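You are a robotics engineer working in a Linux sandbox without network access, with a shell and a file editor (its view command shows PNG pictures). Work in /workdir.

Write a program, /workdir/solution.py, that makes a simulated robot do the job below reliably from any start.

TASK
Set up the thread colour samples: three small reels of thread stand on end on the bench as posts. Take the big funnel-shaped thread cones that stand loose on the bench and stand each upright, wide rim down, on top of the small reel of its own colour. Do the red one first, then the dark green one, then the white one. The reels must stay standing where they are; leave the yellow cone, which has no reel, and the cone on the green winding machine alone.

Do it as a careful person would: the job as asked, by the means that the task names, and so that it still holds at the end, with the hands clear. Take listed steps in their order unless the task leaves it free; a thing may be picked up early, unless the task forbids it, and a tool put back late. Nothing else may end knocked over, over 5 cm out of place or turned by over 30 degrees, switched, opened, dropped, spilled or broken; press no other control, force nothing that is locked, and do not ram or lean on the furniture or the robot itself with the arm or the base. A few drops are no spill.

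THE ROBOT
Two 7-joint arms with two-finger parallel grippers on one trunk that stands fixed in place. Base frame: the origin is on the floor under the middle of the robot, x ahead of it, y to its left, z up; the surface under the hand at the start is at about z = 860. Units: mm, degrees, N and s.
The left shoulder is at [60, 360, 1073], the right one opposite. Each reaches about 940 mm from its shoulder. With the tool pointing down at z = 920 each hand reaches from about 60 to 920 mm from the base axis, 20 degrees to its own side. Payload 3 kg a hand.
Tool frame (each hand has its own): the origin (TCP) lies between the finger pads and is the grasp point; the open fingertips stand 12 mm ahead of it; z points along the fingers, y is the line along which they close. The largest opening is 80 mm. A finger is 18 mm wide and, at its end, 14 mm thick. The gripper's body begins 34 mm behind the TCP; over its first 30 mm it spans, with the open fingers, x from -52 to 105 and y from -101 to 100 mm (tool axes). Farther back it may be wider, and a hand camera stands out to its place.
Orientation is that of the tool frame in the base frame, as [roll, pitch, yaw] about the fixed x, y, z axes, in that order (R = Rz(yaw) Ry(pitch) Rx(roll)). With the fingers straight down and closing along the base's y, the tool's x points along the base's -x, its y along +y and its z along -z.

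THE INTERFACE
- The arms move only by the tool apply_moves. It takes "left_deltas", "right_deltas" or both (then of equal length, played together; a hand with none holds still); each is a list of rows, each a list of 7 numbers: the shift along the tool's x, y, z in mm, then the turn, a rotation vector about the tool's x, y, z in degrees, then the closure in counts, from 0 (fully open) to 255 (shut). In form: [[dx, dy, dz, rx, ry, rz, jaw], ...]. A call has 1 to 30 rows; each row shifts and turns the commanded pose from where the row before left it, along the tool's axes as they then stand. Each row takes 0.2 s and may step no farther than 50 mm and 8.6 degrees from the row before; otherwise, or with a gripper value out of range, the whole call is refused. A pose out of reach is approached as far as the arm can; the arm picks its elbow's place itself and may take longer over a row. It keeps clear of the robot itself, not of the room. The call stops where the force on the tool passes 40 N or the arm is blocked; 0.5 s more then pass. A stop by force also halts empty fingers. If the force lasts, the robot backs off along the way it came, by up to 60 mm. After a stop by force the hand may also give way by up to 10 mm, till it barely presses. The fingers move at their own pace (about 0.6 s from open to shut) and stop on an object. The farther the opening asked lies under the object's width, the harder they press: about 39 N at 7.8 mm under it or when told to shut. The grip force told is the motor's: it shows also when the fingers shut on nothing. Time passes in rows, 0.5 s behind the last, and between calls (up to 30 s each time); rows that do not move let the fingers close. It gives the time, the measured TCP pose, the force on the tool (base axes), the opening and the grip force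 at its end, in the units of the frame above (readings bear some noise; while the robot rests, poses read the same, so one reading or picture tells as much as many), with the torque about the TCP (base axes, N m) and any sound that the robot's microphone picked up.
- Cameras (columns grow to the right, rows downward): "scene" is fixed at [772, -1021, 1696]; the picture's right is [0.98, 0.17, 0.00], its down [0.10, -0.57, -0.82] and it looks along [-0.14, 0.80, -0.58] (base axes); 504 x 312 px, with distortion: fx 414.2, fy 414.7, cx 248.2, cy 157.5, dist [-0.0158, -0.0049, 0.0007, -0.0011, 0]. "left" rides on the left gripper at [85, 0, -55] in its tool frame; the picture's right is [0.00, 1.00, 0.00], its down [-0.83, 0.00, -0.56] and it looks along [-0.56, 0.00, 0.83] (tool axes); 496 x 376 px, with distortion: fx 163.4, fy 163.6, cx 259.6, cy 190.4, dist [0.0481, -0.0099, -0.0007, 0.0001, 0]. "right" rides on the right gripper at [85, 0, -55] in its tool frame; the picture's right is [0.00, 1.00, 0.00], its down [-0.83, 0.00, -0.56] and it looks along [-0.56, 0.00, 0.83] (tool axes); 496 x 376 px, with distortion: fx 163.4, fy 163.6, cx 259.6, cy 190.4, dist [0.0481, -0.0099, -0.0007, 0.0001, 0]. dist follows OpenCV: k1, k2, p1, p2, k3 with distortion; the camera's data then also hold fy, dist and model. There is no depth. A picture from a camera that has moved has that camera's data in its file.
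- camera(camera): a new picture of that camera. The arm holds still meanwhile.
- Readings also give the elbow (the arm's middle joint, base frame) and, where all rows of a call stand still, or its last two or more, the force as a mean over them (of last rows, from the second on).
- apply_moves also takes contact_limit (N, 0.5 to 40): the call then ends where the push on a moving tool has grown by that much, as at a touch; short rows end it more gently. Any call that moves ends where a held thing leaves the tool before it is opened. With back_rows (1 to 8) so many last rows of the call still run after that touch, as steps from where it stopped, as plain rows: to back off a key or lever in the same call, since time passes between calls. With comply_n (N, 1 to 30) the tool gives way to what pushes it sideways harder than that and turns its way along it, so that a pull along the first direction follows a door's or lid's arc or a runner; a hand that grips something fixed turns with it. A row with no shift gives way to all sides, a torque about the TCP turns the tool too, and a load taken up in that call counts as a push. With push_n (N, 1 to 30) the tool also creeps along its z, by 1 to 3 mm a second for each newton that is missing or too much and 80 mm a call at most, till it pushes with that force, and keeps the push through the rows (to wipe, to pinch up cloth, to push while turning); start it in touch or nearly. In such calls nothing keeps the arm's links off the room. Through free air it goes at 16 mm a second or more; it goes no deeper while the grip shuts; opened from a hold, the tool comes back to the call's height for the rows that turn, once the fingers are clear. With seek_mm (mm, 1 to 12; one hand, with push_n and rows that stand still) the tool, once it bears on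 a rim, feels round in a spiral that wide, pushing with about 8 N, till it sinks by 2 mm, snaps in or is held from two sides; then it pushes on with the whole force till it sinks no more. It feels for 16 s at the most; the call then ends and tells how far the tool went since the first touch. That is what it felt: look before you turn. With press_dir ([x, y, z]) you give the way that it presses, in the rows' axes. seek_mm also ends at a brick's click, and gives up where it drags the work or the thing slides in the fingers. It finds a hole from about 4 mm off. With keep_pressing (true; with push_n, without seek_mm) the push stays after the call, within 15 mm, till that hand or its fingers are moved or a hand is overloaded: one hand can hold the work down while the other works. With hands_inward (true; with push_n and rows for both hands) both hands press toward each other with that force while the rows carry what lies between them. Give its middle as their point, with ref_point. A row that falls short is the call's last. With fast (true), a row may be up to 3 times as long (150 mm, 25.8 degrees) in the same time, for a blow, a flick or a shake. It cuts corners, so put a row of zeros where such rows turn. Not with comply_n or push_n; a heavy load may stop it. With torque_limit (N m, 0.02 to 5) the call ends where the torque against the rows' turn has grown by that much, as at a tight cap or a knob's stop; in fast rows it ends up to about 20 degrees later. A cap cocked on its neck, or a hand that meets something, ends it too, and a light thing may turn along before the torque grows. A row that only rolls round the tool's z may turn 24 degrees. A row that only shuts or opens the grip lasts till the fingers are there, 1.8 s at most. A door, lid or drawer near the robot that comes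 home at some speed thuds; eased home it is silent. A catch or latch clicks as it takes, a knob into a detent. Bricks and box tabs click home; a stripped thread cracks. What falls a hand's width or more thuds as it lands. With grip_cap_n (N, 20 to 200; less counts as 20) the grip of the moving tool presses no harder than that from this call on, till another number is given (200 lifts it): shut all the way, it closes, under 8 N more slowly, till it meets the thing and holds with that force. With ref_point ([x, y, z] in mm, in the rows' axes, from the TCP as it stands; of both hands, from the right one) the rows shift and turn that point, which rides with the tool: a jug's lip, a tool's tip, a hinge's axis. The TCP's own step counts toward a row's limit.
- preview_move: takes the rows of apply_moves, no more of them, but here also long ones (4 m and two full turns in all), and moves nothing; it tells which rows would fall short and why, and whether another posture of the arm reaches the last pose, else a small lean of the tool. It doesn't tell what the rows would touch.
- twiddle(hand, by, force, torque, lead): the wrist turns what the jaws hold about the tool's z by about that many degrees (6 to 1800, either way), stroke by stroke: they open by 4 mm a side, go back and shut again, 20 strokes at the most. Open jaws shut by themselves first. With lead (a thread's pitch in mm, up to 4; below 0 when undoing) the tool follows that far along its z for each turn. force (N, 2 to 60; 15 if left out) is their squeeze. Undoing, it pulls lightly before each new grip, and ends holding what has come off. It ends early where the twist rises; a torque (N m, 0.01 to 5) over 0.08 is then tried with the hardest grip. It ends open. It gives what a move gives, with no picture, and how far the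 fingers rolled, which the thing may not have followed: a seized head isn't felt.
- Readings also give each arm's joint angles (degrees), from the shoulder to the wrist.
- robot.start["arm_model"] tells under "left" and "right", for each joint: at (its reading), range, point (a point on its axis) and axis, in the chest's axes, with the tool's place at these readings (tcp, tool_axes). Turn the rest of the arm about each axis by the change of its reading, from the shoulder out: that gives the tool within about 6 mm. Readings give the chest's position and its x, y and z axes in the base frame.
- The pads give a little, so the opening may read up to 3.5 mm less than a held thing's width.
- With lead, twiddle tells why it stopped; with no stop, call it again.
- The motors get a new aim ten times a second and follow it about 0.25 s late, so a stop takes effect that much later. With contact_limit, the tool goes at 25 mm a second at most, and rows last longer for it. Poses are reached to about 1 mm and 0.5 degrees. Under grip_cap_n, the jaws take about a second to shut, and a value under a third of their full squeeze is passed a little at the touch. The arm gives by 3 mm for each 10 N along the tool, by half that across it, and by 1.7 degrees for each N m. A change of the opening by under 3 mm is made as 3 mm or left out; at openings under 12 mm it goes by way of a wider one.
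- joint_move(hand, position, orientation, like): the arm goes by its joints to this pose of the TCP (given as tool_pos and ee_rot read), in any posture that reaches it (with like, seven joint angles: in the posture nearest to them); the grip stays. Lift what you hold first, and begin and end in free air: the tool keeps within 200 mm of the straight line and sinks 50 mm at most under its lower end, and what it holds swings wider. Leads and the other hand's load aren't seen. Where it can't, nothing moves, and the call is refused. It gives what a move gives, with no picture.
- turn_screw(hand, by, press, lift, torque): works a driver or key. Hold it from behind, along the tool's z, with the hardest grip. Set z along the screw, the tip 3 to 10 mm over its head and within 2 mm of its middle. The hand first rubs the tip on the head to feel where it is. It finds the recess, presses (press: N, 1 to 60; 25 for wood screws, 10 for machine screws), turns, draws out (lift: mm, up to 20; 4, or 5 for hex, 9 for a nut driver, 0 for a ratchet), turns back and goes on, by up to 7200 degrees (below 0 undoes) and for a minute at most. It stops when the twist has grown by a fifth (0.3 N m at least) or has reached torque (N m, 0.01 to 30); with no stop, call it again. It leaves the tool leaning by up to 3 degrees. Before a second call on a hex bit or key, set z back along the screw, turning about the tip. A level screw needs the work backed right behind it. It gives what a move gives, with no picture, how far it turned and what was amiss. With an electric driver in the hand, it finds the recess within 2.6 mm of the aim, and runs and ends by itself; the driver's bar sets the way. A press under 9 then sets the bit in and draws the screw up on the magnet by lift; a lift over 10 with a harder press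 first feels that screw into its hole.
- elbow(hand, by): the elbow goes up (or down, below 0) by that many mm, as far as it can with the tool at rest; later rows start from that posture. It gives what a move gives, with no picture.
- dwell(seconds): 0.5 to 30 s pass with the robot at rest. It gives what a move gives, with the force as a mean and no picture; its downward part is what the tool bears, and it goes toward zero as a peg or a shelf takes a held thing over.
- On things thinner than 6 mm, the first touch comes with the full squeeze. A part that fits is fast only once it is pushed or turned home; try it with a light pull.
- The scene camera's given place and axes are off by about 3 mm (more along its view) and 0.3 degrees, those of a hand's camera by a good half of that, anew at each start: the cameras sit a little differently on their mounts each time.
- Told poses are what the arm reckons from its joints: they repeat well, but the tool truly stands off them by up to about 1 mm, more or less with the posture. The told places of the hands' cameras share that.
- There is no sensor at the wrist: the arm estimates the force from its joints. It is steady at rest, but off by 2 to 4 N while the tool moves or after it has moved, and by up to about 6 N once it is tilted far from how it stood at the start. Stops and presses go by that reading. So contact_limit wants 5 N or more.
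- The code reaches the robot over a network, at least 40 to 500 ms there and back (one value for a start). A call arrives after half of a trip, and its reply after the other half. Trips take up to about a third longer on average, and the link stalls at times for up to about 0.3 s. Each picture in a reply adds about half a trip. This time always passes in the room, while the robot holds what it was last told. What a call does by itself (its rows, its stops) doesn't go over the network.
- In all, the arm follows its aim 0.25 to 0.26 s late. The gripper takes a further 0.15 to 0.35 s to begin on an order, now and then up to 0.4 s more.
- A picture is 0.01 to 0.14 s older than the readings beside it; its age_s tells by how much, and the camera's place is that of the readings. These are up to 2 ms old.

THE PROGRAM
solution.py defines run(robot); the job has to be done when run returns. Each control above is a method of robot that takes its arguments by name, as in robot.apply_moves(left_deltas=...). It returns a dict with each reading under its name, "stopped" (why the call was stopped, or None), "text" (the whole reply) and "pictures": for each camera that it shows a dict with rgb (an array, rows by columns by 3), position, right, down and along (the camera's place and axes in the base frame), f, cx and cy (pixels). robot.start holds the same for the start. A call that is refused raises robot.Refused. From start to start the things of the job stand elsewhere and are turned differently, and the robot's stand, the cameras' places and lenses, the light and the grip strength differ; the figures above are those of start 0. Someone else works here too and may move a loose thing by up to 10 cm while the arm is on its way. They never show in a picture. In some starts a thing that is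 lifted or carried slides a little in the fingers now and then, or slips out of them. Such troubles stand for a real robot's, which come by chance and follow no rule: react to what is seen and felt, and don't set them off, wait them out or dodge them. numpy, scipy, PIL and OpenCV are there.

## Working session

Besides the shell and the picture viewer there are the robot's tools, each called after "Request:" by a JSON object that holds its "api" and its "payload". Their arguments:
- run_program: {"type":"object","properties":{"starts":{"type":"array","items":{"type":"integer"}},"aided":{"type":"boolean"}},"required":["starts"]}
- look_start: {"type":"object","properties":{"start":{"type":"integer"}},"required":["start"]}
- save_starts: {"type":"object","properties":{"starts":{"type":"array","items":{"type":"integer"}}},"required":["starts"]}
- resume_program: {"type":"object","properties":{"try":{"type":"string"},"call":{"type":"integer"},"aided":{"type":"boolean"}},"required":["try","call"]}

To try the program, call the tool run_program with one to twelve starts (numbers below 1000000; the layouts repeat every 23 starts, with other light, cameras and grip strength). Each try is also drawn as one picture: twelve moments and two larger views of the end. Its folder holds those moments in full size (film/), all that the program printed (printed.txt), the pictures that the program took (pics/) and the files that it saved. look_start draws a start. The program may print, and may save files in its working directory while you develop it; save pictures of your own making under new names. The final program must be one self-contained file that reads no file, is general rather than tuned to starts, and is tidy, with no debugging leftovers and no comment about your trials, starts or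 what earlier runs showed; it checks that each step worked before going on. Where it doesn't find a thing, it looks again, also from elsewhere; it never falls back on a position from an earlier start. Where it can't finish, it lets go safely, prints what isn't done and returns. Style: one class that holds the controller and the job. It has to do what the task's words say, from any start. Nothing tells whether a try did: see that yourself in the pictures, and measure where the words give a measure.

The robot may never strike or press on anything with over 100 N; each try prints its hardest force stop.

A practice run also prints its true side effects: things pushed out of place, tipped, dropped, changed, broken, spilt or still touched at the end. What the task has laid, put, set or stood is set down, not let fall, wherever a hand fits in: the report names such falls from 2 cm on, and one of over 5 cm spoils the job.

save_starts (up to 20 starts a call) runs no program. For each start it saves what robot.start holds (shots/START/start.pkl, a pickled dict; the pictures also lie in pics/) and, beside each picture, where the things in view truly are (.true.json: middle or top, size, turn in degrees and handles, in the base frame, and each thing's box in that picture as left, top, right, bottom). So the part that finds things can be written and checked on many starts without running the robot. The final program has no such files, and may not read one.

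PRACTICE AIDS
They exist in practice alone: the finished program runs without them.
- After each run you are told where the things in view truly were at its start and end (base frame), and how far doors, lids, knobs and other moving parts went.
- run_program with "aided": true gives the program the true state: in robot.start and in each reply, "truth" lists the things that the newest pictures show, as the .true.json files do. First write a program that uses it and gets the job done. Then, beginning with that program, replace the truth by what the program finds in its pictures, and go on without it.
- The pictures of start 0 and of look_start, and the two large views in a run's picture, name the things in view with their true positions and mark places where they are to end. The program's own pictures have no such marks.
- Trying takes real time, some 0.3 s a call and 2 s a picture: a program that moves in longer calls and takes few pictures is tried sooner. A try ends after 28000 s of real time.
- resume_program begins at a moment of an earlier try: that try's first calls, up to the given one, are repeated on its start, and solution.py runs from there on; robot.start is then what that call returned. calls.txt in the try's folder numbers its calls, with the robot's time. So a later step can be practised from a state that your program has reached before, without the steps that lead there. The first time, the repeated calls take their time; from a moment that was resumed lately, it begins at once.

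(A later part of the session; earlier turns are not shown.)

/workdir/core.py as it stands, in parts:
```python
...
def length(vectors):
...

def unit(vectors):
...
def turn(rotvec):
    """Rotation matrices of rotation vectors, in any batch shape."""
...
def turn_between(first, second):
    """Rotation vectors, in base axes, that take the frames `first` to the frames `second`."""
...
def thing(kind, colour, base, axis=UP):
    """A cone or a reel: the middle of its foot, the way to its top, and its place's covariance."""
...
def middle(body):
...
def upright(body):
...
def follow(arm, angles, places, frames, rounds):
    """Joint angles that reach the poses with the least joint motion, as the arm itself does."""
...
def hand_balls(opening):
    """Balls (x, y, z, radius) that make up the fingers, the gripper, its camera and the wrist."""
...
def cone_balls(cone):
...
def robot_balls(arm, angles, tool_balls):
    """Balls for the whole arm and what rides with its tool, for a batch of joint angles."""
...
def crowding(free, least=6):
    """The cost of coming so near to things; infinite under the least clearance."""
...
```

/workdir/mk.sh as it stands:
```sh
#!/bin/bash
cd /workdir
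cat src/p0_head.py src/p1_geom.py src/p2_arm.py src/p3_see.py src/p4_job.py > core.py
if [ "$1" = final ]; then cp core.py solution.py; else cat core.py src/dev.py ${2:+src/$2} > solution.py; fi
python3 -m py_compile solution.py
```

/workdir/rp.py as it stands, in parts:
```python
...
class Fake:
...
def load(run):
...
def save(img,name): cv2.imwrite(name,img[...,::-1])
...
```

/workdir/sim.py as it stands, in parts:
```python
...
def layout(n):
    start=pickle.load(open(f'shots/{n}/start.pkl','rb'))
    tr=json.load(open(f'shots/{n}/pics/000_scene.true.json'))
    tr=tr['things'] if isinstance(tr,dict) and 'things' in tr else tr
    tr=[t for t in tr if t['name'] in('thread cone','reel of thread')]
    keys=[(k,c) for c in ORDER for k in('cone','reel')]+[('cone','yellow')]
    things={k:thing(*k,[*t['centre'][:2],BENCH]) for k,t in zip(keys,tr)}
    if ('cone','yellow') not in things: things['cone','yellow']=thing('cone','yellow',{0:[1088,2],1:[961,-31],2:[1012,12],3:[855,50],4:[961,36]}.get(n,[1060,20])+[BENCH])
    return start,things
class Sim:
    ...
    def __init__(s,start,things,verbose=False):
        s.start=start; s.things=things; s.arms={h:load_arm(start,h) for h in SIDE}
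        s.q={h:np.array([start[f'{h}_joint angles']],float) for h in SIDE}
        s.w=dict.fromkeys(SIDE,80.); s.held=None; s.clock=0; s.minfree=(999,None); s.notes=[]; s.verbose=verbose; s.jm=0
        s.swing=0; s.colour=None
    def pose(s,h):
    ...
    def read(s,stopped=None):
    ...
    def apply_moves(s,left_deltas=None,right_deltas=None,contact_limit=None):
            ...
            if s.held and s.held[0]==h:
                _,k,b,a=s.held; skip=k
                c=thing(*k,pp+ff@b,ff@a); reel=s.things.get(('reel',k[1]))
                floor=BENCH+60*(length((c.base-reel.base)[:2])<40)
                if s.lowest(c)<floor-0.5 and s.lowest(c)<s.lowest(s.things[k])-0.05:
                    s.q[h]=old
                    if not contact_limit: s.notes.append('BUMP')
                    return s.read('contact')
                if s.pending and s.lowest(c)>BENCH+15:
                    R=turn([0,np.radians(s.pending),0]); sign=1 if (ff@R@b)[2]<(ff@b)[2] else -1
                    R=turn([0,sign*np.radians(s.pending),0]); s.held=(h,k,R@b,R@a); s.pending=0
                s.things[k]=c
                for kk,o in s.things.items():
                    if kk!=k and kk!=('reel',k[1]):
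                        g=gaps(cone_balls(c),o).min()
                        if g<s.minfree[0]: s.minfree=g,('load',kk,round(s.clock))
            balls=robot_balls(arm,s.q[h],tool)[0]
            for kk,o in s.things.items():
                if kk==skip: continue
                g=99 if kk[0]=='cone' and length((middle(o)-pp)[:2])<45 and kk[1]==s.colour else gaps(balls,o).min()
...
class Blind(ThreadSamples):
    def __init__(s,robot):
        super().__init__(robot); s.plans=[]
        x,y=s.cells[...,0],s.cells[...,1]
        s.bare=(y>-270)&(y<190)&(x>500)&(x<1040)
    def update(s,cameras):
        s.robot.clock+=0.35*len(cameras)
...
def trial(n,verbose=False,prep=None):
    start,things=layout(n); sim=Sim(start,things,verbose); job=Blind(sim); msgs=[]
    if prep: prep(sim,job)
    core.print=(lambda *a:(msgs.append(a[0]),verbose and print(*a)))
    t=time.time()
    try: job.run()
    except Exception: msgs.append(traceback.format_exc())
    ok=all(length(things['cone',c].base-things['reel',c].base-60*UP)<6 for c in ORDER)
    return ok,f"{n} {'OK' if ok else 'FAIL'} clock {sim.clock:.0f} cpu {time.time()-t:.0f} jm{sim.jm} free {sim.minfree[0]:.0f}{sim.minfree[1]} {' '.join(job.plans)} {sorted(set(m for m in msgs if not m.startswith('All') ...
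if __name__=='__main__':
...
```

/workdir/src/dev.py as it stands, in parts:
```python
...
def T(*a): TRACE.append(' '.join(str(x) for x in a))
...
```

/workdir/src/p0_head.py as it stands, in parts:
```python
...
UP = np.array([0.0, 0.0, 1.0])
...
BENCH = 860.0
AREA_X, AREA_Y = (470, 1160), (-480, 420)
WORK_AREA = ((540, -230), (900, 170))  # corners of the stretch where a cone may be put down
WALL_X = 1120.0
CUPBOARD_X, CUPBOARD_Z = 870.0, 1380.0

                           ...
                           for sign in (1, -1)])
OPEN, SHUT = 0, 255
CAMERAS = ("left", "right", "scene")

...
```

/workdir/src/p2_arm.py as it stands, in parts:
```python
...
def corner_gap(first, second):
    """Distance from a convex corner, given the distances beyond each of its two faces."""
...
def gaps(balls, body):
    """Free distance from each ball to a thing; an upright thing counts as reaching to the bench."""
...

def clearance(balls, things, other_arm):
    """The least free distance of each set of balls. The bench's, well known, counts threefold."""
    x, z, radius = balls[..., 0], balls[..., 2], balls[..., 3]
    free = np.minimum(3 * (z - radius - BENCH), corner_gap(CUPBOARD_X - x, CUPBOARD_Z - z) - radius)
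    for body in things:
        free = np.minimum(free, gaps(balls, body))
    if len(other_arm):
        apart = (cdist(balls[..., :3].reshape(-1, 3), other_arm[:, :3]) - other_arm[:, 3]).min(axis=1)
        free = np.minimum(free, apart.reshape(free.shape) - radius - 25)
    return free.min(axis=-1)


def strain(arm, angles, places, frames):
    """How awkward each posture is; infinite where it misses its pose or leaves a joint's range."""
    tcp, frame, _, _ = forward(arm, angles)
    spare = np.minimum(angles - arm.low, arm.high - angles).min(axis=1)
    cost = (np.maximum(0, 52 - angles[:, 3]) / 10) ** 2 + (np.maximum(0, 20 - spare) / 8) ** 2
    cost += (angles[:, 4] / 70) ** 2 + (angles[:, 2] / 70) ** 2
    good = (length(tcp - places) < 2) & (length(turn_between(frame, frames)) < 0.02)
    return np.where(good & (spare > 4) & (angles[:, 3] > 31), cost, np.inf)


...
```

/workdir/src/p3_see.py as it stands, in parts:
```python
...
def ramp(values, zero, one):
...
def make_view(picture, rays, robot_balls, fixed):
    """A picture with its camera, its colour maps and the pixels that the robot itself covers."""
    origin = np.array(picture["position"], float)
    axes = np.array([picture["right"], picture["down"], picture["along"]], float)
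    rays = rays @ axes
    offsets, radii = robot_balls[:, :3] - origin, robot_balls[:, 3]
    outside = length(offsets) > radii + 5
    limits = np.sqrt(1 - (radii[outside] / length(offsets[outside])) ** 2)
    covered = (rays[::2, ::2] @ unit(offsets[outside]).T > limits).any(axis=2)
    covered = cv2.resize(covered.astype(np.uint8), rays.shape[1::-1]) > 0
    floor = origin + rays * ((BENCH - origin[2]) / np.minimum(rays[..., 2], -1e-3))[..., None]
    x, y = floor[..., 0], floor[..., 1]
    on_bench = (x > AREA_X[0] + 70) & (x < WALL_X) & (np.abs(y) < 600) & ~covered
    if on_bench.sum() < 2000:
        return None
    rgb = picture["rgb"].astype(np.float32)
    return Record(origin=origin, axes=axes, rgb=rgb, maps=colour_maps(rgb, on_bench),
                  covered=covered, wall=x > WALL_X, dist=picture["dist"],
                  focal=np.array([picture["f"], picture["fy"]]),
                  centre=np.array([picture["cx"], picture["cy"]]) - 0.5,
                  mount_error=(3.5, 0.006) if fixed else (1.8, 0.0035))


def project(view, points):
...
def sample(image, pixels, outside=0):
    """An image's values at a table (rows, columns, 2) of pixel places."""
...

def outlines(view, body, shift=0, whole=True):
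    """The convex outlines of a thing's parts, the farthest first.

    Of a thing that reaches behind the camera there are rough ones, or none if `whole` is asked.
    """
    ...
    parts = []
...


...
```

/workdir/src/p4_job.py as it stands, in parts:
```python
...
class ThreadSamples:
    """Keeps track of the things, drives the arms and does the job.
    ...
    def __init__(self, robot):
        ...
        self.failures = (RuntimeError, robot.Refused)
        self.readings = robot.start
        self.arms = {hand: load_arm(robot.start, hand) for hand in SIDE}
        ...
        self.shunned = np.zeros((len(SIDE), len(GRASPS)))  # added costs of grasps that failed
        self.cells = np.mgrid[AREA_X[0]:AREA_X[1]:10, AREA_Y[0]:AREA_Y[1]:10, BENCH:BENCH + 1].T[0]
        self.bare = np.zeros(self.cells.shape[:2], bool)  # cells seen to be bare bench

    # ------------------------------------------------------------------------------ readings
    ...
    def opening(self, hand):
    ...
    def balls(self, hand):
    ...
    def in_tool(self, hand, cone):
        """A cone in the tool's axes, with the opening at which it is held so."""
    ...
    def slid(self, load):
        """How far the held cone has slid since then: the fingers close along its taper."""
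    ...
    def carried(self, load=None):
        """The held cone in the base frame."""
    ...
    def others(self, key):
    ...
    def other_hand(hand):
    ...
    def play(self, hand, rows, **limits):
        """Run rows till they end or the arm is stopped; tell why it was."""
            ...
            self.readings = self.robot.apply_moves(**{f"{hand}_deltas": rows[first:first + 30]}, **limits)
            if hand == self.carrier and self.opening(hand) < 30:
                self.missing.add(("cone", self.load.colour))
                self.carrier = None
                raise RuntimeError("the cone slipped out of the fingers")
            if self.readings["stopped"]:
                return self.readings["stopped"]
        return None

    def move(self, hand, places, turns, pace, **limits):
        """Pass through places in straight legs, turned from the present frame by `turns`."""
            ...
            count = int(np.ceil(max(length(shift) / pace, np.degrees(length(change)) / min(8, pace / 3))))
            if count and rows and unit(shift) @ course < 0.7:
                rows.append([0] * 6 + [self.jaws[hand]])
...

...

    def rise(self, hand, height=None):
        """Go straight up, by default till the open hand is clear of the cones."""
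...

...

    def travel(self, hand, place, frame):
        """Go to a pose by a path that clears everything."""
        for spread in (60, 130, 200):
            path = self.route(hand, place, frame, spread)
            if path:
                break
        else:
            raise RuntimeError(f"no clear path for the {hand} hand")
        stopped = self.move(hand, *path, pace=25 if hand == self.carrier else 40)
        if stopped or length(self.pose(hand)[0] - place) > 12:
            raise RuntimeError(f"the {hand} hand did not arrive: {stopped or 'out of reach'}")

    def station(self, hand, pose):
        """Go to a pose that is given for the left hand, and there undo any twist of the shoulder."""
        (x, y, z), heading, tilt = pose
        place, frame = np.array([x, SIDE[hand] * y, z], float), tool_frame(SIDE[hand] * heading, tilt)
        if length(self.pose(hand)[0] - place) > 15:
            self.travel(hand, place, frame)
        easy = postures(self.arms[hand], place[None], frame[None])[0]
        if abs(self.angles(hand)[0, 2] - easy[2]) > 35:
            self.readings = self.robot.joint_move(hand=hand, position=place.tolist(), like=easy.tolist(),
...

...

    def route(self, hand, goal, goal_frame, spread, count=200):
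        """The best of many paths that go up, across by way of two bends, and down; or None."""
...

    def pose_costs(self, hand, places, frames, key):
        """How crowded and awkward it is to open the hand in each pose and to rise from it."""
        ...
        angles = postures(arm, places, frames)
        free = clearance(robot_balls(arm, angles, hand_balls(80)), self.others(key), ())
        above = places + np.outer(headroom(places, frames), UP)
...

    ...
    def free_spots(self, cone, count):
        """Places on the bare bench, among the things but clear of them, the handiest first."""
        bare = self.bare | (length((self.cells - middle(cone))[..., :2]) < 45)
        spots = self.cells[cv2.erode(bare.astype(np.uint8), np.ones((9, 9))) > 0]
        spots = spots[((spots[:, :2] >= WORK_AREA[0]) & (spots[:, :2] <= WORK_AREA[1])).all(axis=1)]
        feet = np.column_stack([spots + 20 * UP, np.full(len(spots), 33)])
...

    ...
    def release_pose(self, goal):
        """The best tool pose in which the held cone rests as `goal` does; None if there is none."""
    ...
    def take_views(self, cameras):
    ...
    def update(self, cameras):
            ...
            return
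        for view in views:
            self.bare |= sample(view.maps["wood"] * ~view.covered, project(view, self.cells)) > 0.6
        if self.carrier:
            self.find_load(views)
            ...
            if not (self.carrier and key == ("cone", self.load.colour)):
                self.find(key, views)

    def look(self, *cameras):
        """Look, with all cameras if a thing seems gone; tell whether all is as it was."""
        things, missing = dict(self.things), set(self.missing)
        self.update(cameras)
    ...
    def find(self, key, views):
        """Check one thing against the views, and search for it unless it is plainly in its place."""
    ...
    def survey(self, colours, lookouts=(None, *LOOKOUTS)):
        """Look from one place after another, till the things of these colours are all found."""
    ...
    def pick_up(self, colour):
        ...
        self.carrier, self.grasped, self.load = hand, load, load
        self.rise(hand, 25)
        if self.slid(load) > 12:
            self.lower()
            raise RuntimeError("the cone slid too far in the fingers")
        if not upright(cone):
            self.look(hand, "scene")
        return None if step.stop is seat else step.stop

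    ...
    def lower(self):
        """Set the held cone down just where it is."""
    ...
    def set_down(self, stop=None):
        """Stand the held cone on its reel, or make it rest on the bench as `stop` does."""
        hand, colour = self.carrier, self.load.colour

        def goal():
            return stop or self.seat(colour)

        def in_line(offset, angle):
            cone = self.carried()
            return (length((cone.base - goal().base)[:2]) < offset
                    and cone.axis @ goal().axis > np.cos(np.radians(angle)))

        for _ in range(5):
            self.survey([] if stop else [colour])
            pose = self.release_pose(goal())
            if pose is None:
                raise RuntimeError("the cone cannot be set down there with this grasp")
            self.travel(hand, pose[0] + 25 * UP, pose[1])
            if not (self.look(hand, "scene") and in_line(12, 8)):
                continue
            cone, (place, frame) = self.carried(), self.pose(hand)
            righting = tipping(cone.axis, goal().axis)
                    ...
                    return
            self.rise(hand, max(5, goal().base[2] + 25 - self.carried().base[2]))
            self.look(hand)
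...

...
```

Request:
{"api": "run_program", "payload": {"starts": [5,12,15], "aided": true}}

```text
start 5: the program ran to its end; ended at 280 s after 182 calls; force stops 0; side effects: none; picture: runs/008_start5/film.png
truly, at the start (base frame, mm): thread cone middle [620.0, -53.0, 917.0], turned 19.0 degrees; reel of thread middle [850.0, 144.0, 890.0], turned 34.0 degrees; thread cone middle [675.0, -177.0, 917.0], turned -129.0 degrees; reel of thread middle [729.0, 2.0, 890.0], turned -91.0 degrees; thread cone middle [625.0, 71.0, 917.0], turned 10.0 degrees; reel of thread middle [864.0, -44.0, 890.0], turned -15.0 degrees; coated screen middle [750.0, 370.0, 871.0], turned -90.0 degrees; bare screen middle [750.0, -400.0, 871.0], turned -90.0 degrees; thread cone middle [926.0, 50.0, 917.0], turned 180.0 degrees
truly, at the end (base frame, mm): thread cone middle [669.0, -127.0, 917.0], turned -13.0 degrees; reel of thread middle [850.0, 144.0, 890.0], turned 34.0 degrees; thread cone middle [609.0, 80.0, 917.0], turned -129.0 degrees; reel of thread middle [729.0, 2.0, 890.0], turned -91.0 degrees; thread cone middle [842.0, -209.0, 917.0], turned 16.0 degrees; reel of thread middle [864.0, -44.0, 890.0], turned -15.0 degrees; bare screen middle [750.0, -400.0, 871.0], turned -90.0 degrees; emulsion tray middle [1050.0, -300.0, 869.0], turned -90.0 degrees; thread cone middle [926.0, 50.0, 917.0], turned 180.0 degrees; coating pad middle [1050.0, -500.0, 890.0], turned -90.0 degrees; coated screen middle [750.0, 370.0, 871.0], turned -90.0 degrees
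truly, parts that move: exposure unit power switch slides from 0 (shut) to 16 (open) mm: -0 at the start, -0 to -0 on the way, -0 at the end
E0 c15 cap200 g29.9 r d250 slid 2 
E1 c15 cap200 g29.7 w d274 slid 0 
E2 c15 cap200 g29.6 r d296 slid 0 
E3 c15 cap200 g29.0 r d297 slid 1 
E4 c15 cap200 g30.0 r d297 slid 0 
E5 c15 cap200 g29.9 r d297 slid 0 
E6 c15 cap200 g30.0 g d265 slid 0 
E7 c15 cap200 g29.3 r d263 slid 16 
STOP 182.7 stopped in row 8 (right hand): the held thing left the tool; the commanded pose 
E8 c15 cap200 g29.8 r d261  OUT after 134mm off [-48.2   7.6] tilt 0 head 29 dir -36
E9 c15 cap200 g30.2 w d251 slid 1 
E10 c15 cap200 g30.4 w d249 slid 13 
E11 c15 cap200 g28.7 w d245 slid 0 
E12 c15 cap200 g29.9 w d249 slid 0 
E13 c15 cap200 g30.2 w d250 slid 0 
cpu 15.3 clock 279.7

start 12: the program ran to its end; ended at 289 s after 178 calls; force stops 0; side effects: none; picture: runs/008_start12/film.png
truly, at the start (base frame, mm): thread cone middle [598.0, 42.0, 917.0], turned -53.0 degrees; reel of thread middle [878.0, 158.0, 890.0], turned 10.0 degrees; thread cone middle [557.0, -126.0, 917.0], turned 43.0 degrees; reel of thread middle [760.0, 1.0, 890.0], turned 36.0 degrees; thread cone middle [584.0, 141.0, 917.0], turned 166.0 degrees; reel of thread middle [827.0, -31.0, 890.0], turned -15.0 degrees; coated screen middle [750.0, 370.0, 871.0], turned -90.0 degrees; bare screen middle [750.0, -400.0, 871.0], turned -90.0 degrees
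truly, at the end (base frame, mm): thread cone middle [688.0, -213.0, 917.0], turned -56.0 degrees; reel of thread middle [878.0, 158.0, 890.0], turned 10.0 degrees; thread cone middle [590.0, 130.0, 917.0], turned 18.0 degrees; reel of thread middle [760.0, 1.0, 890.0], turned 36.0 degrees; thread cone middle [592.0, -130.0, 917.0], turned 165.0 degrees; reel of thread middle [827.0, -31.0, 890.0], turned -15.0 degrees; coated screen middle [750.0, 370.0, 871.0], turned -90.0 degrees; thread cone middle [960.0, 80.0, 917.0], turned 180.0 degrees
truly, parts that move: exposure unit power switch slides from 0 (shut) to 16 (open) mm: -0 at the start, -0 to -0 on the way, -0 at the end
E0 c15 cap200 g29.6 r d271 slid 3 
E1 c15 cap200 g29.7 g d314 slid 29 
E2 c15 cap200 g30.6 g d252 slid 0 
E3 c15 cap200 g29.3 g d270 slid 14 
STOP 110.1 stopped in row 12 (right hand): the held thing left the tool; the commanded pose
E4 c15 cap200 g27.9 g d284  OUT after 232mm off [35.7 41.6] tilt 0 head 37 dir -121
E5 c15 cap200 g29.3 g d272 slid 4 
E6 c15 cap200 g30.5 g d265 slid 0 
STOP 164.5 stopped in row 7 (right hand): the held thing left the tool; the commanded pose 
E7 c15 cap200 g29.1 g d259  OUT after 109mm off [-34.7  -3.8] tilt 0 head 29 dir -36
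STOP 183.9 stopped in row 8 (left hand): the held thing left the tool; the commanded pose i
E8 c15 cap200 g29.8 w d266  OUT after 136mm off [-67.4  18.7] tilt 0 head -23 dir -15
E9 c15 cap200 g29.1 w d260 slid 0 
E11 c15 cap200 g29.2 g d268 slid 0 
E12 c15 cap200 g30.3 g d266 slid 0 
E13 c15 cap200 g29.9 g d260 slid 0 
cpu 17.8 clock 288.5

start 15: the program ran to its end; ended at 275 s after 174 calls; force stops 0; side effects: none; picture: runs/008_start15/film.png
truly, at the start (base frame, mm): thread cone middle [783.0, -130.0, 917.0], turned -106.0 degrees; reel of thread middle [785.0, 62.0, 890.0], turned 65.0 degrees; thread cone middle [666.0, -191.0, 917.0], turned 166.0 degrees; reel of thread middle [698.0, 29.0, 890.0], turned 64.0 degrees; thread cone middle [658.0, 108.0, 917.0], turned -77.0 degrees; reel of thread middle [897.0, -165.0, 890.0], turned -142.0 degrees; coated screen middle [800.0, 320.0, 871.0], turned -90.0 degrees
truly, at the end (base frame, mm): thread cone middle [589.0, -199.0, 917.0], turned -153.0 degrees; reel of thread middle [785.0, 62.0, 890.0], turned 65.0 degrees; thread cone middle [768.0, -201.0, 917.0], turned 180.0 degrees; reel of thread middle [698.0, 29.0, 890.0], turned 64.0 degrees; thread cone middle [658.0, 108.0, 917.0], turned -77.0 degrees; reel of thread middle [897.0, -165.0, 890.0], turned -142.0 degrees; bare screen middle [800.0, -450.0, 871.0], turned -90.0 degrees; coated screen middle [800.0, 320.0, 871.0], turned -90.0 degrees
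truly, parts that move: exposure unit power switch slides from 0 (shut) to 16 (open) mm: -0 at the start, -0 to -0 on the way, -0 at the end
E0 c15 cap200 g41.0 r d233 slid 0 
STOP 39.6 stopped in row 7 (right hand): the held thing left the tool; the commanded pose 
E1 c15 cap200 g40.7 r d265  OUT after 111mm off [-24.5 -16.2] tilt 0 head 34 dir -41
E2 c15 cap200 g41.0 g d224 slid 3 
E3 c15 cap200 g40.4 g d185 slid 33 
E4 c15 cap200 g41.2 r d196 slid 0 
E5 c15 cap200 g40.2 r d287 slid 0 
E6 c15 cap200 g40.0 r d263 slid 0 
E7 c15 cap200 g41.2 r d270 slid 0 
E8 c15 cap200 g41.3 r d270 slid 0 
E9 c15 cap200 g40.7 r d265 slid 0 
E10 c15 cap200 g40.3 r d263 slid 0 
STOP 231.1 stopped in row 13 (right hand): the held thing left the tool; the commanded pose
E11 c15 cap200 g40.1 r d269  OUT after 259mm off [57.9 34.3] tilt 0 head 22 dir -148
E12 c15 cap200 g40.8 r d219 slid 0 
E13 c15 cap200 g40.8 r d298 slid 0 
cpu 14.4 clock 274.3
```

```bash
cd /workdir; cp src/p4_job.py v/p4_job_v2.py; python3 - <<'E'
import re
s=open('src/p0_head.py').read()
s=s.replace('''WALL_X = 1120.0
''','''CELL = 10  # grid of the bench's map
CLUTTER_HEIGHT, CLUTTER_X = 24.0, 570.0  # of the screens and trays, and where they begin
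WALL_X = 1120.0
''')
s=s.replace('''OPEN, SHUT = 0, 255
''','''CARRY, HOVER = 15.0, 24.0  # heights of a held cone over the bench and over its reel
MOST_SLIDE = 12.0  # a cone that has slid farther in the fingers is taken anew
OPEN, SHUT = 0, 255
''')
open('src/p0_head.py','w').write(s)

s=open('src/p2_arm.py').read()
a=s.index('def clearance('); b=s.index('def strain(')
s=s[:a]+'''def room_at(room, points):
    """The values of the bench's map under a table of points."""
    return sample(room, (points[..., :2] - (AREA_X[0], AREA_Y[0])) / CELL)


def clearance(balls, things, room, other_arm=()):
    """The least free distance of each set of balls. That to flat things, well known, counts more."""
    x, z, radius = balls[..., 0], balls[..., 2], balls[..., 3]
    flat = corner_gap(room_at(room, balls), z - BENCH - CLUTTER_HEIGHT * (x > CLUTTER_X))
    free = np.minimum(3 * (z - radius - BENCH), np.where(x > CLUTTER_X, 2 * (flat - radius), np.inf))
    free = np.minimum(free, corner_gap(CUPBOARD_X - x, CUPBOARD_Z - z) - radius)
    for body in things:
        free = np.minimum(free, gaps(balls, body))
    if len(other_arm):
        apart = (cdist(balls[..., :3].reshape(-1, 3), other_arm[:, :3]) - other_arm[:, 3]).min(axis=1)
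        free = np.minimum(free, apart.reshape(free.shape) - radius - 25)
    return free.min(axis=-1)


'''.replace("z - BENCH - CLUTTER_HEIGHT * (x > CLUTTER_X))","z - BENCH - CLUTTER_HEIGHT)")+s[b:]
open('src/p2_arm.py','w').write(s)

s=open('src/p3_see.py').read()
s=s.replace('''def outlines(view, body''','''def bench_cells():
    return np.mgrid[AREA_X[0]:AREA_X[1]:CELL, AREA_Y[0]:AREA_Y[1]:CELL, BENCH:BENCH + 1].T[0]


def map_bench(views):
    """For each cell of the bench, how far it is from the edge and from all that is larger than a cone."""
    wood = [sample(view.maps["wood"] * ~view.covered, project(view, bench_cells())) for view in views]
    taken = (np.max(wood, axis=0) < 0.6).astype(np.uint8)
    taken = cv2.morphologyEx(taken, cv2.MORPH_CLOSE, np.ones((5, 5)))
    taken = cv2.morphologyEx(taken, cv2.MORPH_OPEN, np.ones((9, 9)))
    return np.maximum(0, CELL * (cv2.distanceTransform(1 - taken, cv2.DIST_L2, 5) - 1))


def outlines(view, body''',1)
open('src/p3_see.py','w').write(s)
E
cat > bare.py <<'E'
from rp import *
import glob
ims=[]
for run in sorted(glob.glob('runs/00[67]_*')):
    d=load(run[5:]); e=d['log'][0]; job=ThreadSamples(Fake(d['start'])); job.robot.pics=dict(e['pics']); job.readings=e['readings']
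    room=map_bench(job.take_views(CAMERAS))
    im=np.dstack([np.where(room>0,80+np.minimum(room,170),0)]*3).astype(np.uint8)
    im=cv2.resize(im,None,fx=3,fy=3,interpolation=cv2.INTER_NEAREST)
    P=lambda p:(int(((p[0]-AREA_X[0])/10+.5)*3),int(((p[1]-AREA_Y[0])/10+.5)*3))
    for t in e['truth']:
        c=np.array(t['centre'])
        if 'screen' in t['name']: cv2.rectangle(im,P(c+[-160,-125,0]),P(c+[160,125,0]),(255,0,0),1)
        elif 'thread' in t['name']: cv2.circle(im,P(c),10 if 'cone' in t['name'] else 6,(0,255,0),1)
    cv2.putText(im,run[9:],(3,12),0,0.4,(255,0,255)); ims.append(im)
ims+= [ims[0]*0]*(18-len(ims))
save(np.vstack([np.hstack(ims[i:i+6]) for i in(0,6,12)]),'v/a.png')
E
./mk.sh; python3 bare.py
```

```text
(no output)
```

View /workdir/v/a.png

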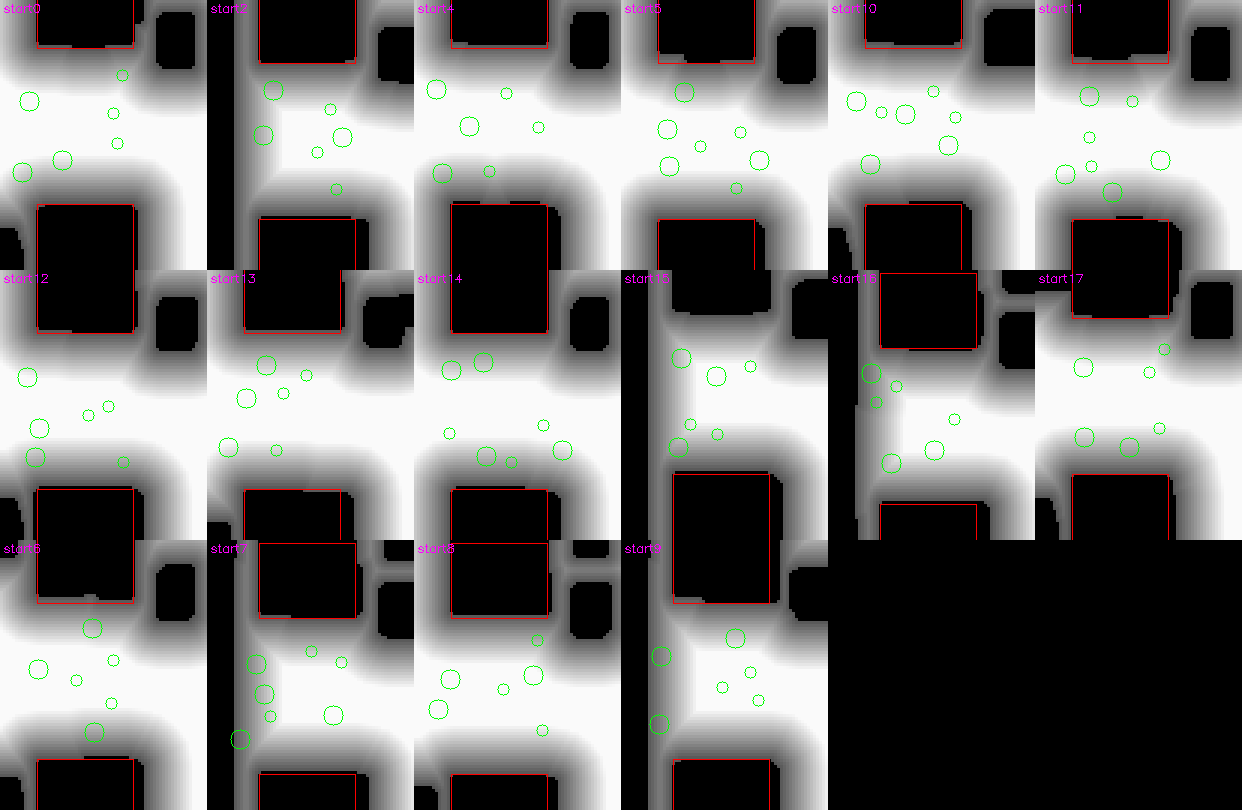

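```bash
cd /workdir; python3 - <<'E'
s=open('src/p0_head.py').read()
s=s.replace("AREA_X, AREA_Y = (470, 1160), (-480, 420)","AREA_X, AREA_Y = (420, 1160), (-480, 420)")
open('src/p0_head.py','w').write(s)

s=open('src/p3_see.py').read()
s=s.replace("(x > AREA_X[0] + 70)","(x > WORK_AREA[0][0])")
a=s.index('def map_bench('); b=s.index('def outlines(')
s=s[:a]+'''def map_bench(views, things):
    """For each cell of the bench, how far it is from the edge and from the large things on it."""
    cells = bench_cells()
    wood = [sample(view.maps["wood"] * ~view.covered, project(view, cells)) > 0.6 for view in views]
    known = [length((cells - middle(body))[..., :2]) < 40 for body in things]
    taken = cv2.morphologyEx(1 - np.any(wood + known, axis=0).astype(np.uint8), cv2.MORPH_CLOSE, np.ones((5, 5)))
    taken = cv2.morphologyEx(taken, cv2.MORPH_OPEN, np.ones((9, 9)))
    return np.maximum(0, CELL * (cv2.distanceTransform(1 - taken, cv2.DIST_L2, 5) - 1))


'''+s[b:]
open('src/p3_see.py','w').write(s)

s=open('src/p4_job.py').read()
s=s.replace('''        self.cells = np.mgrid[AREA_X[0]:AREA_X[1]:10, AREA_Y[0]:AREA_Y[1]:10, BENCH:BENCH + 1].T[0]
        self.bare = np.zeros(self.cells.shape[:2], bool)  # cells seen to be bare bench
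''','''        self.room = np.zeros(bench_cells().shape[:2], np.float32)  # the map of the bench
''')
s=s.replace('''            if hand == self.carrier and self.opening(hand) < 30:
''','''            stopped = self.readings["stopped"]
            if hand == self.carrier and (self.opening(hand) < 30 or "left the tool" in str(stopped)):
''').replace('''            if self.readings["stopped"]:
                return self.readings["stopped"]
''','''            if stopped:
                return stopped
''')
s=s.replace("unit(shift) @ course < 0.7","unit(shift) @ course < 0.85")
a=s.index('    def travel('); b=s.index('    def station(')
s=s[:a]+'''    def travel(self, hand, place, frame):
        """Go to a pose by a path that clears everything; False if a held cone slid on the way."""
        frame_before, load = self.pose(hand)[1], self.carrier == hand and self.in_tool(hand, self.carried())
        places, turns = self.route(hand, place, frame)
        heights = places[:, 2] + (turn(turns) @ frame_before @ load.base)[:, 2] - BENCH if load else np.inf
        climb = np.flatnonzero(heights < CARRY + 10).max(initial=-1) + 1
        for part in filter(len, np.split(np.arange(len(places)), [climb])):
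            stopped = self.move(hand, places[part], turns[part], 25 if load else 40, frame_before)
            if stopped or length(self.pose(hand)[0] - places[part[-1]]) > 12:
                raise RuntimeError(f"the {hand} hand did not arrive: {stopped or 'out of reach'}")
            if load and self.slid(load) > 5:
                return False
        return True

'''+s[b:]
a=s.index('    def move('); b=s.index('    def rise(')
s=s[:a]+'''    def move(self, hand, places, frames, pace, **limits):
        """Pass through poses in straight legs, with a halt at each sharp bend."""
        (place, frame), rows, course = self.pose(hand), [], None
        for goal, goal_frame in zip(places, frames):
            shift, change = goal - place, turn_between(frame, goal_frame)
            count = int(np.ceil(max(length(shift) / pace, np.degrees(length(change)) / min(8, pace / 3))))
            if count and rows and unit(shift) @ course < 0.85:
                rows.append([0] * 6 + [self.jaws[hand]])
            for step in range(count):
                axes = turn(change * step / count) @ frame
                rows.append((np.r_[shift @ axes, np.degrees(change @ axes)] / count).tolist() + [self.jaws[hand]])
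            place, frame, course = goal, goal_frame, unit(shift) if count else course
        return self.play(hand, rows, **limits)

    def slide(self, hand, place, frame=None, pace=15, **limits):
        """One straight move; tell why it was stopped, if it was."""
        return self.move(hand, [place], [self.pose(hand)[1] if frame is None else frame], pace, **limits)

'''+s[b:]
a=s.index('    def travel('); b=s.index('    def station(')
s=s[:a]+'''    def travel(self, hand, place, frame):
        """Go to a pose by a path that clears everything.

        The hold on a cone is checked before the cone leaves the bench's level; False if it slid.
        """
        places, frames = self.route(hand, place, frame)
        load, climb = None, 0
        if hand == self.carrier:
            load = self.in_tool(hand, self.carried())
            low = (places + frames @ load.base)[:, 2] < BENCH + CARRY + 10
            climb = np.flatnonzero(low).max(initial=-1) + 1
        for part in filter(len, np.split(np.arange(len(places)), [climb])):
            stopped = self.move(hand, places[part], frames[part], pace=25 if load else 40)
            if stopped or length(self.pose(hand)[0] - places[part[-1]]) > 12:
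                raise RuntimeError(f"the {hand} hand did not arrive: {stopped or 'out of reach'}")
            if load and self.slid(load) > 5:
                return False
        return True

'''+s[b:]
a=s.index('    def route('); b=s.index('    def pose_costs(')
s=s[:a]+'''    def route(self, hand, goal, goal_frame, count=160):
        """The poses at the bends of a path that is bred from random ones, the cheapest varied."""
        start, frame = self.pose(hand)
        rotvec = turn_between(frame, goal_frame)
        paths = self.random_paths(hand, goal, length(rotvec), count)
        for spread in (40, 20, 10, 60, 30, 60, 30, 0):
            costs, clear = self.path_costs(hand, paths, unit(rotvec))
            order = np.lexsort((costs, ~clear))
            best = paths[order[0]]
            if clear.any() and (spread == 60 or hand != self.carrier and costs[order[0]] < 2000):
                break
            lowest = paths[..., 2].min()
            paths = np.tile(paths[order[:10]], (count // 10, 1, 1))
            centres, widths = self.random.uniform((0.5, 0.5), (6.5, 2.5), (count - 10, 2)).T[..., None]
            shifts = self.random.normal(0, spread, (count - 10, 1, 4)) * (self.random.random((count - 10, 1, 4)) < 0.6)
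            paths[10:, 1:-1] += (np.abs(np.arange(1, 7) - centres) < widths)[..., None] * shifts
            paths[..., 2] = np.maximum(paths[..., 2], lowest)
        if not clear.any():
            raise RuntimeError(f"no clear path for the {hand} hand")
        bends = best[1:][length(np.diff(best, axis=0)) > 0.1]
        return bends[:, :3], turn(np.outer(bends[:, 3] / LEVER, unit(rotvec))) @ frame

    def random_paths(self, hand, goal, angle, count):
        """Paths to a level, across by two bends and to the goal, as rows of x, y, z and turn."""
        chance, (start, frame) = self.random, self.pose(hand)
        ends = np.tile([start, goal], (count, 1, 1))
        if hand == self.carrier:
            low = BENCH + CARRY + (start - self.carried().base) @ self.carried().axis
            levels = low + chance.uniform(-200, 200, (count, 1)).clip(0)
        else:
            levels = np.maximum(chance.uniform(1000, 1220, (count, 1)), ends[..., 2])
        lifts = (levels - ends[..., 2])[..., None]
        asides = unit(chance.normal(0, 1, (count, 2, 3)) * [1, 1, 0]) * chance.uniform(65, 90, (count, 2, 1))
        corners = ends + asides * (lifts < -30)
        homeward = unit((self.arms[hand].points[0] - ends) * [1, 1, 0]) * (lifts > 30)
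        tops = corners + lifts * (UP + chance.choice([0, 0, 0.5, 1], (count, 2, 1)) * homeward)
        bends = np.array([[0.7, 0.3], [0.3, 0.7]]) @ tops
        bends[..., :2] += chance.normal(0, 1, (count, 2, 2)) * chance.choice([0, 30, 60, 120], (count, 1, 1))
        angles = np.where((angle > 1.2) & (np.arange(count) % 3 == 0), angle - 2 * np.pi, angle)
        places = np.concatenate([ends[:, :1], corners[:, :1], tops[:, :1], bends,
                                 tops[:, 1:], corners[:, 1:], ends[:, 1:]], 1)
        return np.dstack([places, LEVER * np.outer(angles, [0, 0, 0, 0.3, 0.7, 1, 1, 1])])

    def path_costs(self, hand, paths, axis, steps=36):
        """What each path costs in length, strain, crowding and risk, and whether it is clear."""
        arm, frame, tool = self.arms[hand], self.pose(hand)[1], hand_balls(self.opening(hand))
        if hand == self.carrier:
            load = cone_balls(self.in_tool(hand, self.carried()))
            tool = np.vstack([load, tool])
        things, idle = list(self.things.values()), self.balls(self.other_hand(hand))
        idle = idle[idle[:, 3] > 18]
        angles = np.repeat(self.angles(hand), len(paths), axis=0)
        at_start = clearance(robot_balls(arm, angles[:1], tool), things, self.room, idle)[0]
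        legs = np.diff(paths, axis=1)
        spans = length(legs) + 1e-6
        stride = spans.sum(axis=1) / steps
        tolls = []
        for step in range(1, steps + 1):
            shares = np.clip(1 + (step * stride[:, None] - spans.cumsum(axis=1)) / spans, 0, 1)
            poses = paths[:, 0] + (shares[..., None] * legs).sum(axis=1)
            places, frames = poses[:, :3], turn(np.outer(poses[:, 3] / LEVER, axis)) @ frame
            angles = follow(arm, angles, places, frames, 3)
            balls = robot_balls(arm, angles, tool)
            least = np.minimum(6, at_start - 1 + 0.15 * step * stride)
            tolls.append(1 + crowding(clearance(balls, things, self.room, idle), least)
                         + 0.3 * strain(arm, angles, places, frames)
                         + (self.drop_risk(balls[:, :len(load)]) if hand == self.carrier else 0))
        return np.minimum(tolls, 200).sum(axis=0) * stride, np.isfinite(tolls).all(axis=0)

    def drop_risk(self, load):
        """The harm of a fall from here: it may topple the cone, onto other things or off the bench."""
        height, centres = (load[..., 2] - load[..., 3]).min(axis=1) - BENCH, load[:, -2:-1, :2]
        room = room_at(self.room, centres)[:, 0]
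        near = sum(ramp(length(centres[:, 0] - middle(body)[:2]), 140, 55) for body in self.things.values())
        fall = ramp(height, CARRY + 2, CARRY + 25) + height / 150
        return fall * (5 + 4 * near + 5 * ramp(room, 130, 40)) + 8 * ramp(room, 50, 20)

'''+s[b:]
s=s.replace("self.others(key), ())","self.others(key), self.room)")
s=s.replace('''        bare = self.bare | (length((self.cells - middle(cone))[..., :2]) < 45)
        spots = self.cells[cv2.erode(bare.astype(np.uint8), np.ones((9, 9))) > 0]
''','''        spots = bench_cells()[self.room > 55]
''')
s=s.replace('''        for view in views:
            self.bare |= sample(view.maps["wood"] * ~view.covered, project(view, self.cells)) > 0.6
''','')
s=s.replace('''                self.find(key, views)

''','''                self.find(key, views)
        if not self.room.any():
            self.room = map_bench(views, self.things.values())

''',1)
s=s.replace('''        self.rise(hand, 25)
        if self.slid(load) > 12:
            self.lower()
            raise RuntimeError("the cone slid too far in the fingers")
        if not upright(cone):
''','''        self.rise(hand, CARRY if upright(cone) else 2 * CARRY)
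        if not upright(cone):
''')
s=s.replace('''            self.survey([] if stop else [colour])
            pose = self.release_pose(goal())
            if pose is None:
                raise RuntimeError("the cone cannot be set down there with this grasp")
            self.travel(hand, pose[0] + 25 * UP, pose[1])
            if not (self.look(hand, "scene") and in_line(12, 8)):
                continue
''','''            cone = self.carried()
            if self.slid(self.grasped) > MOST_SLIDE and upright(cone) and cone.base[2] < BENCH + 30:
                self.lower()
                raise RuntimeError("the cone slid too far in the fingers")
            self.survey([] if stop else [colour])
            pose = self.release_pose(goal())
            if pose is None:
                raise RuntimeError("the cone cannot be set down there with this grasp")
            if not (self.travel(hand, pose[0] + hover * UP, pose[1])
                    and self.look(hand, "scene") and in_line(12, 8)):
                continue
''')
s=s.replace('''        hand, colour = self.carrier, self.load.colour

        def goal''','''        hand, colour, hover = self.carrier, self.load.colour, CARRY if stop else HOVER

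        def goal''')
s=s.replace("goal().base[2] + 25 - self","goal().base[2] + hover - self")
open('src/p4_job.py','w').write(s)
s=open('src/p0_head.py').read()
s=s.replace("OPEN, SHUT = 0, 255\n","LEVER = 80.0  # the length that a turn of the hand by one radian adds to a path\nOPEN, SHUT = 0, 255\n")
open('src/p0_head.py','w').write(s)

s=open('sim.py').read()
s=s.replace('''        x,y=s.cells[...,0],s.cells[...,1]
        s.bare=(y>-270)&(y<190)&(x>500)&(x<1040)
''','''        c=bench_cells(); x,y=c[...,0],c[...,1]; taken=x<robot.edge
        for cx,cy in robot.screens: taken|=(abs(x-cx)<=160)&(abs(y-cy)<=125)
        taken|=(abs(x-cx-300)<55)&(abs(y-cy-100)<80)
        s.room=np.maximum(0,CELL*(cv2.distanceTransform(1-taken.astype(np.uint8),cv2.DIST_L2,5)-1))
''')
s=s.replace("    return start,things","""    tr=json.load(open(f'shots/{n}/pics/000_scene.true.json')); tr=tr['things'] if isinstance(tr,dict) else tr
    c=[np.array(t['centre'][:2])+[0,770*(t['name'][0]=='b')] for t in tr if 'screen' in t['name']] or [np.array([800 if n==7 else 750,{3:370,7:420,10:320}.get(n,370)])]
    start['screens']=[c[0],c[0]-[0,770]]
    return start,things""")
s=s.replace("s.swing=0;","s.screens=start['screens']; s.edge=s.screens[0][0]-260; s.high=0; s.swing=0;")
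s=s.replace('''                if s.pending and s.lowest(c)>BENCH+15:
                    R=turn([0,np.radians(s.pending),0]); sign=1 if (ff@R@b)[2]<(ff@b)[2] else -1
                    R=turn([0,sign*np.radians(s.pending),0]); s.held=(h,k,R@b,R@a); s.pending=0
''','''                while s.pending and s.lowest(c)>BENCH+3:
                    R=turn([0,np.radians(1),0]); R=R if (ff@R@b)[2]<(ff@b)[2] else R.T
                    b,a=R@b,R@a; s.held=(h,k,b,a); s.pending-=1; c=thing(*k,pp+ff@b,ff@a)
                if s.lowest(c)>BENCH+30 and length((c.base-reel.base)[:2])>5: s.high+=0.2
''')
s=s.replace("jm{sim.jm} free","jm{sim.jm} high {sim.high:.1f} free")
open('sim.py','w').write(s)
E
./mk.sh; export OMP_NUM_THREADS=1 OPENBLAS_NUM_THREADS=1; python3 sim.py 0 -v;  python3 sim.py $(seq 1 11) > /tmp/a.txt & python3 sim.py $(seq 12 22) > /tmp/b.txt; wait; cat /tmp/a.txt /tmp/b.txt
```

```text
     1.5 l rows 4 [ 600.4  165.3 1169.8] [-180.    10.   165.1] q[12, -4, 7, 111, 0, 63, 5] w80
     3.4 r rows 6 [ 600. -165. 1170.] [ 180.   10. -165.] q[9, -4, 11, 111, 0, 63, 5] w80
PLAN r:r33 21.80404816963818 [855.  -7. 920.]
     6.6 l rows 7 [ 560.  400. 1200.] [180.  15. 135.] q[6, -17, -13, 121, 9, 67, -54] w80
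     9.4 r rows 11 [ 674.   51. 1006.] [ 180.    33.  -158.2] q[24, 26, 9, 104, -29, 20, 35] w80
    10.7 r rows 1 [674.  51. 993.] [ 180.    33.  -158.2] q[25, 27, 9, 104, -30, 18, 36] w80
    13.4 r rows 10 [674.  51. 948.] [ 180.    33.  -158.2] q[27, 31, 5, 104, -33, 14, 40] w80
    15.6 r rows 1 [674.  51. 948.] [ 180.    33.  -158.2] q[27, 31, 5, 104, -33, 14, 40] w44
    16.7 r rows 2 [674.  51. 963.] [-180.    33.  -158.2] q[27, 30, 6, 104, -32, 15, 38] w44
    19.0 r rows 8 [761.6  36.2 963. ] [-180.    33.  -160.9] q[22, 41, 9, 86, -27, 22, 30] w44
    21.3 r rows 8 [ 855.   -7. 1032.] [ 180.    33.  -156.1] q[13, 51, 18, 60, -19, 38, 9] w44
    23.3 r rows 3 [ 855.   -7. 1018.] [ 180.    33.  -156.1] q[13, 52, 17, 61, -20, 36, 9] w44
    28.8 r rows 1 [ 855.    -7.  1007.6] [ 180.    33.  -156.1] q[13, 52, 17, 61, -20, 35, 9] w80
    30.5 r rows 5 [ 855.    -7.  1065.6] [ 180.    33.  -156.1] q[13, 50, 18, 57, -19, 42, 8] w80
PLAN g:r20 22.904542037858832 [ 842. -106.  920.]
    33.9 r rows 12 [ 562. -148. 1006.] [ 180.    20.  -157.1] q[-4, -3, 27, 139, 3, 23, -2] w80
    35.2 r rows 1 [ 562. -148.  993.] [ 180.    20.  -157.1] q[-4, -1, 27, 140, 2, 21, -1] w80
    37.9 r rows 10 [ 562. -148.  948.] [ 180.    20.  -157.1] q[-4, 5, 26, 141, -7, 15, 5] w80
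    40.2 r rows 1 [ 562. -148.  948.] [ 180.    20.  -157.1] q[-4, 5, 26, 141, -7, 15, 5] w44
    41.3 r rows 2 [ 562. -148.  963.] [ 180.    20.  -157.1] q[-5, 3, 27, 141, -3, 17, 2] w44
    44.0 r rows 10 [ 753.5 -120.8  963. ] [ 180.    20.  -147.3] q[-2, 33, 23, 98, -12, 33, -8] w44
    46.3 r rows 8 [ 842. -106. 1032.] [ 180.   20. -150.] q[4, 46, 21, 64, -13, 53, -7] w44
    48.3 r rows 3 [ 842. -106. 1018.] [ 180.   20. -150.] q[4, 47, 21, 65, -13, 51, -7] w44
    53.7 r rows 1 [ 842.  -106.  1007.6] [ 180.   20. -150.] q[4, 47, 21, 66, -14, 50, -7] w80
    55.4 r rows 5 [ 842.  -106.  1065.6] [ 180.   20. -150.] q[4, 45, 21, 60, -13, 57, -8] w80
PLAN w:r20 43.16269009875073 [ 872. -235.  920.]
    59.5 r rows 15 [ 541.   91. 1006.] [ 180.    20.  -136.8] q[13, 17, 31, 115, -16, 31, 11] w80
    60.7 r rows 1 [541.  91. 993.] [ 180.    20.  -136.8] q[14, 18, 30, 116, -18, 29, 12] w80
    63.4 r rows 10 [541.  91. 948.] [ 180.    20.  -136.8] q[16, 23, 27, 117, -22, 24, 15] w80
    65.7 r rows 1 [541.  91. 948.] [ 180.    20.  -136.8] q[16, 23, 27, 117, -22, 24, 15] w44
    66.8 r rows 2 [541.  91. 963.] [ 180.    20.  -136.8] q[15, 21, 28, 117, -21, 26, 14] w44
    71.1 r rows 18 [ 784.6 -205.   963. ] [-180.    20.  -147.3] q[-11, 35, 25, 95, -10, 35, -17] w44
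    73.2 r rows 7 [ 872. -235. 1032.] [-180.    20.  -141.2] q[-9, 49, 26, 60, -11, 57, -28] w44
    75.2 r rows 3 [ 872. -235. 1018.] [-180.    20.  -141.2] q[-9, 49, 26, 62, -11, 55, -28] w44
    80.6 r rows 1 [ 872.  -235.  1007.6] [ 180.    20.  -141.2] q[-9, 50, 26, 62, -11, 54, -28] w80
    82.3 r rows 5 [ 872.  -235.  1065.6] [-180.    20.  -141.2] q[-8, 48, 27, 56, -11, 61, -28] w80
    85.6 r rows 11 [ 600. -165. 1170.] [ 180.   10. -165.] q[-12, -5, 31, 111, 2, 63, 4] w80
    87.7 l rows 7 [ 600.  165. 1170.] [-180.   10.  165.] q[11, -4, 8, 111, 0, 63, 5] w80
All three cones stand on their reels.
0 OK clock 89 cpu 5 jm0 high 3.8 free 31('arm', ('cone', 'white'), 13, 19) r:r33 g:r20 w:r20 [] []
1 OK clock 90 cpu 6 jm0 high 4.0 free 30('arm', ('cone', 'green'), 58, 0) r:l20 g:r20 w:r20 [] []
2 OK clock 119 cpu 8 jm0 high 6.8 free 16('arm', ('cone', 'white'), 71, 22) r:r45>via r:l27 g:l27 w:r27 [] []
3 OK clock 87 cpu 6 jm0 high 3.6 free 16('load', ('cone', 'red'), 54) r:l20 g:r20 w:r20 [] []
4 OK clock 90 cpu 6 jm0 high 4.0 free 34('arm', ('cone', 'green'), 60, 0) r:l20 g:r33 w:r20 [] []
5 OK clock 95 cpu 6 jm0 high 7.6 free 13('arm', ('cone', 'white'), 19, 5) r:l20 g:r20 w:r27 [] []
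6 OK clock 91 cpu 6 jm0 high 6.0 free 10('load', ('cone', 'green'), 74) r:l20 g:r20 w:r39 [] []
7 OK clock 91 cpu 6 jm0 high 3.8 free 13('load', ('cone', 'red'), 41) r:r20 g:r39 w:r20 [] []
8 OK clock 90 cpu 6 jm0 high 4.0 free 30('arm', ('cone', 'green'), 60, 3) r:l27 g:r27 w:r27 [] []
9 OK clock 117 cpu 10 jm0 high 5.6 free 11('arm', ('cone', 'green'), 106, 18) r:r20>via r:l50 g:r20 w:r39 [] []
10 OK clock 85 cpu 6 jm0 high 3.8 free 16('arm', ('cone', 'green'), 67, 22) r:r33 g:r20 w:r20 [] []
11 OK clock 87 cpu 6 jm0 high 7.8 free 12('load', ('cone', 'red'), 66) r:l20 g:r20 w:r27 [] []
12 OK clock 98 cpu 6 jm1 high 4.0 free 14('load', ('cone', 'green'), 83) r:l20 g:l20 w:r20 [] []
13 OK clock 93 cpu 6 jm0 high 4.2 free 20('arm', ('cone', 'green'), 75, 14) r:l20 g:l20 w:r12 [] []
14 OK clock 93 cpu 6 jm0 high 6.8 free 13('arm', ('cone', 'green'), 70, 15) r:l20 g:r20 w:l39 [] []
15 OK clock 100 cpu 6 jm1 high 3.8 free 24('load', ('cone', 'green'), 75) r:r20 g:l20 w:r27 [] []
16 OK clock 96 cpu 6 jm2 high 4.8 free 20('arm', ('cone', 'red'), 70, 6) r:l39 g:r20 w:r20 [] []
17 OK clock 94 cpu 6 jm1 high 3.8 free 21('arm', ('cone', 'green'), 82, 3) r:l33 g:r20 w:r39 [] []
18 OK clock 95 cpu 7 jm0 high 3.8 free 18('arm', ('cone', 'white'), 18, 37) r:l45 g:r39 w:l33 [] []
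19 OK clock 87 cpu 7 jm0 high 4.0 free 32('arm', ('cone', 'green'), 58, 0) r:l20 g:r27 w:r20 [] []
20 OK clock 94 cpu 7 jm1 high 3.8 free 27('arm', ('cone', 'green'), 83, 3) r:l20 g:r27 w:r45 [] []
21 OK clock 89 cpu 6 jm0 high 3.8 free 9('load', ('cone', 'white'), 18) r:r20 g:r20 w:r12 [] []
22 OK clock 88 cpu 6 jm0 high 3.6 free 32('arm', ('cone', 'green'), 60, 0) r:l27 g:r33 w:r20 [] []
```

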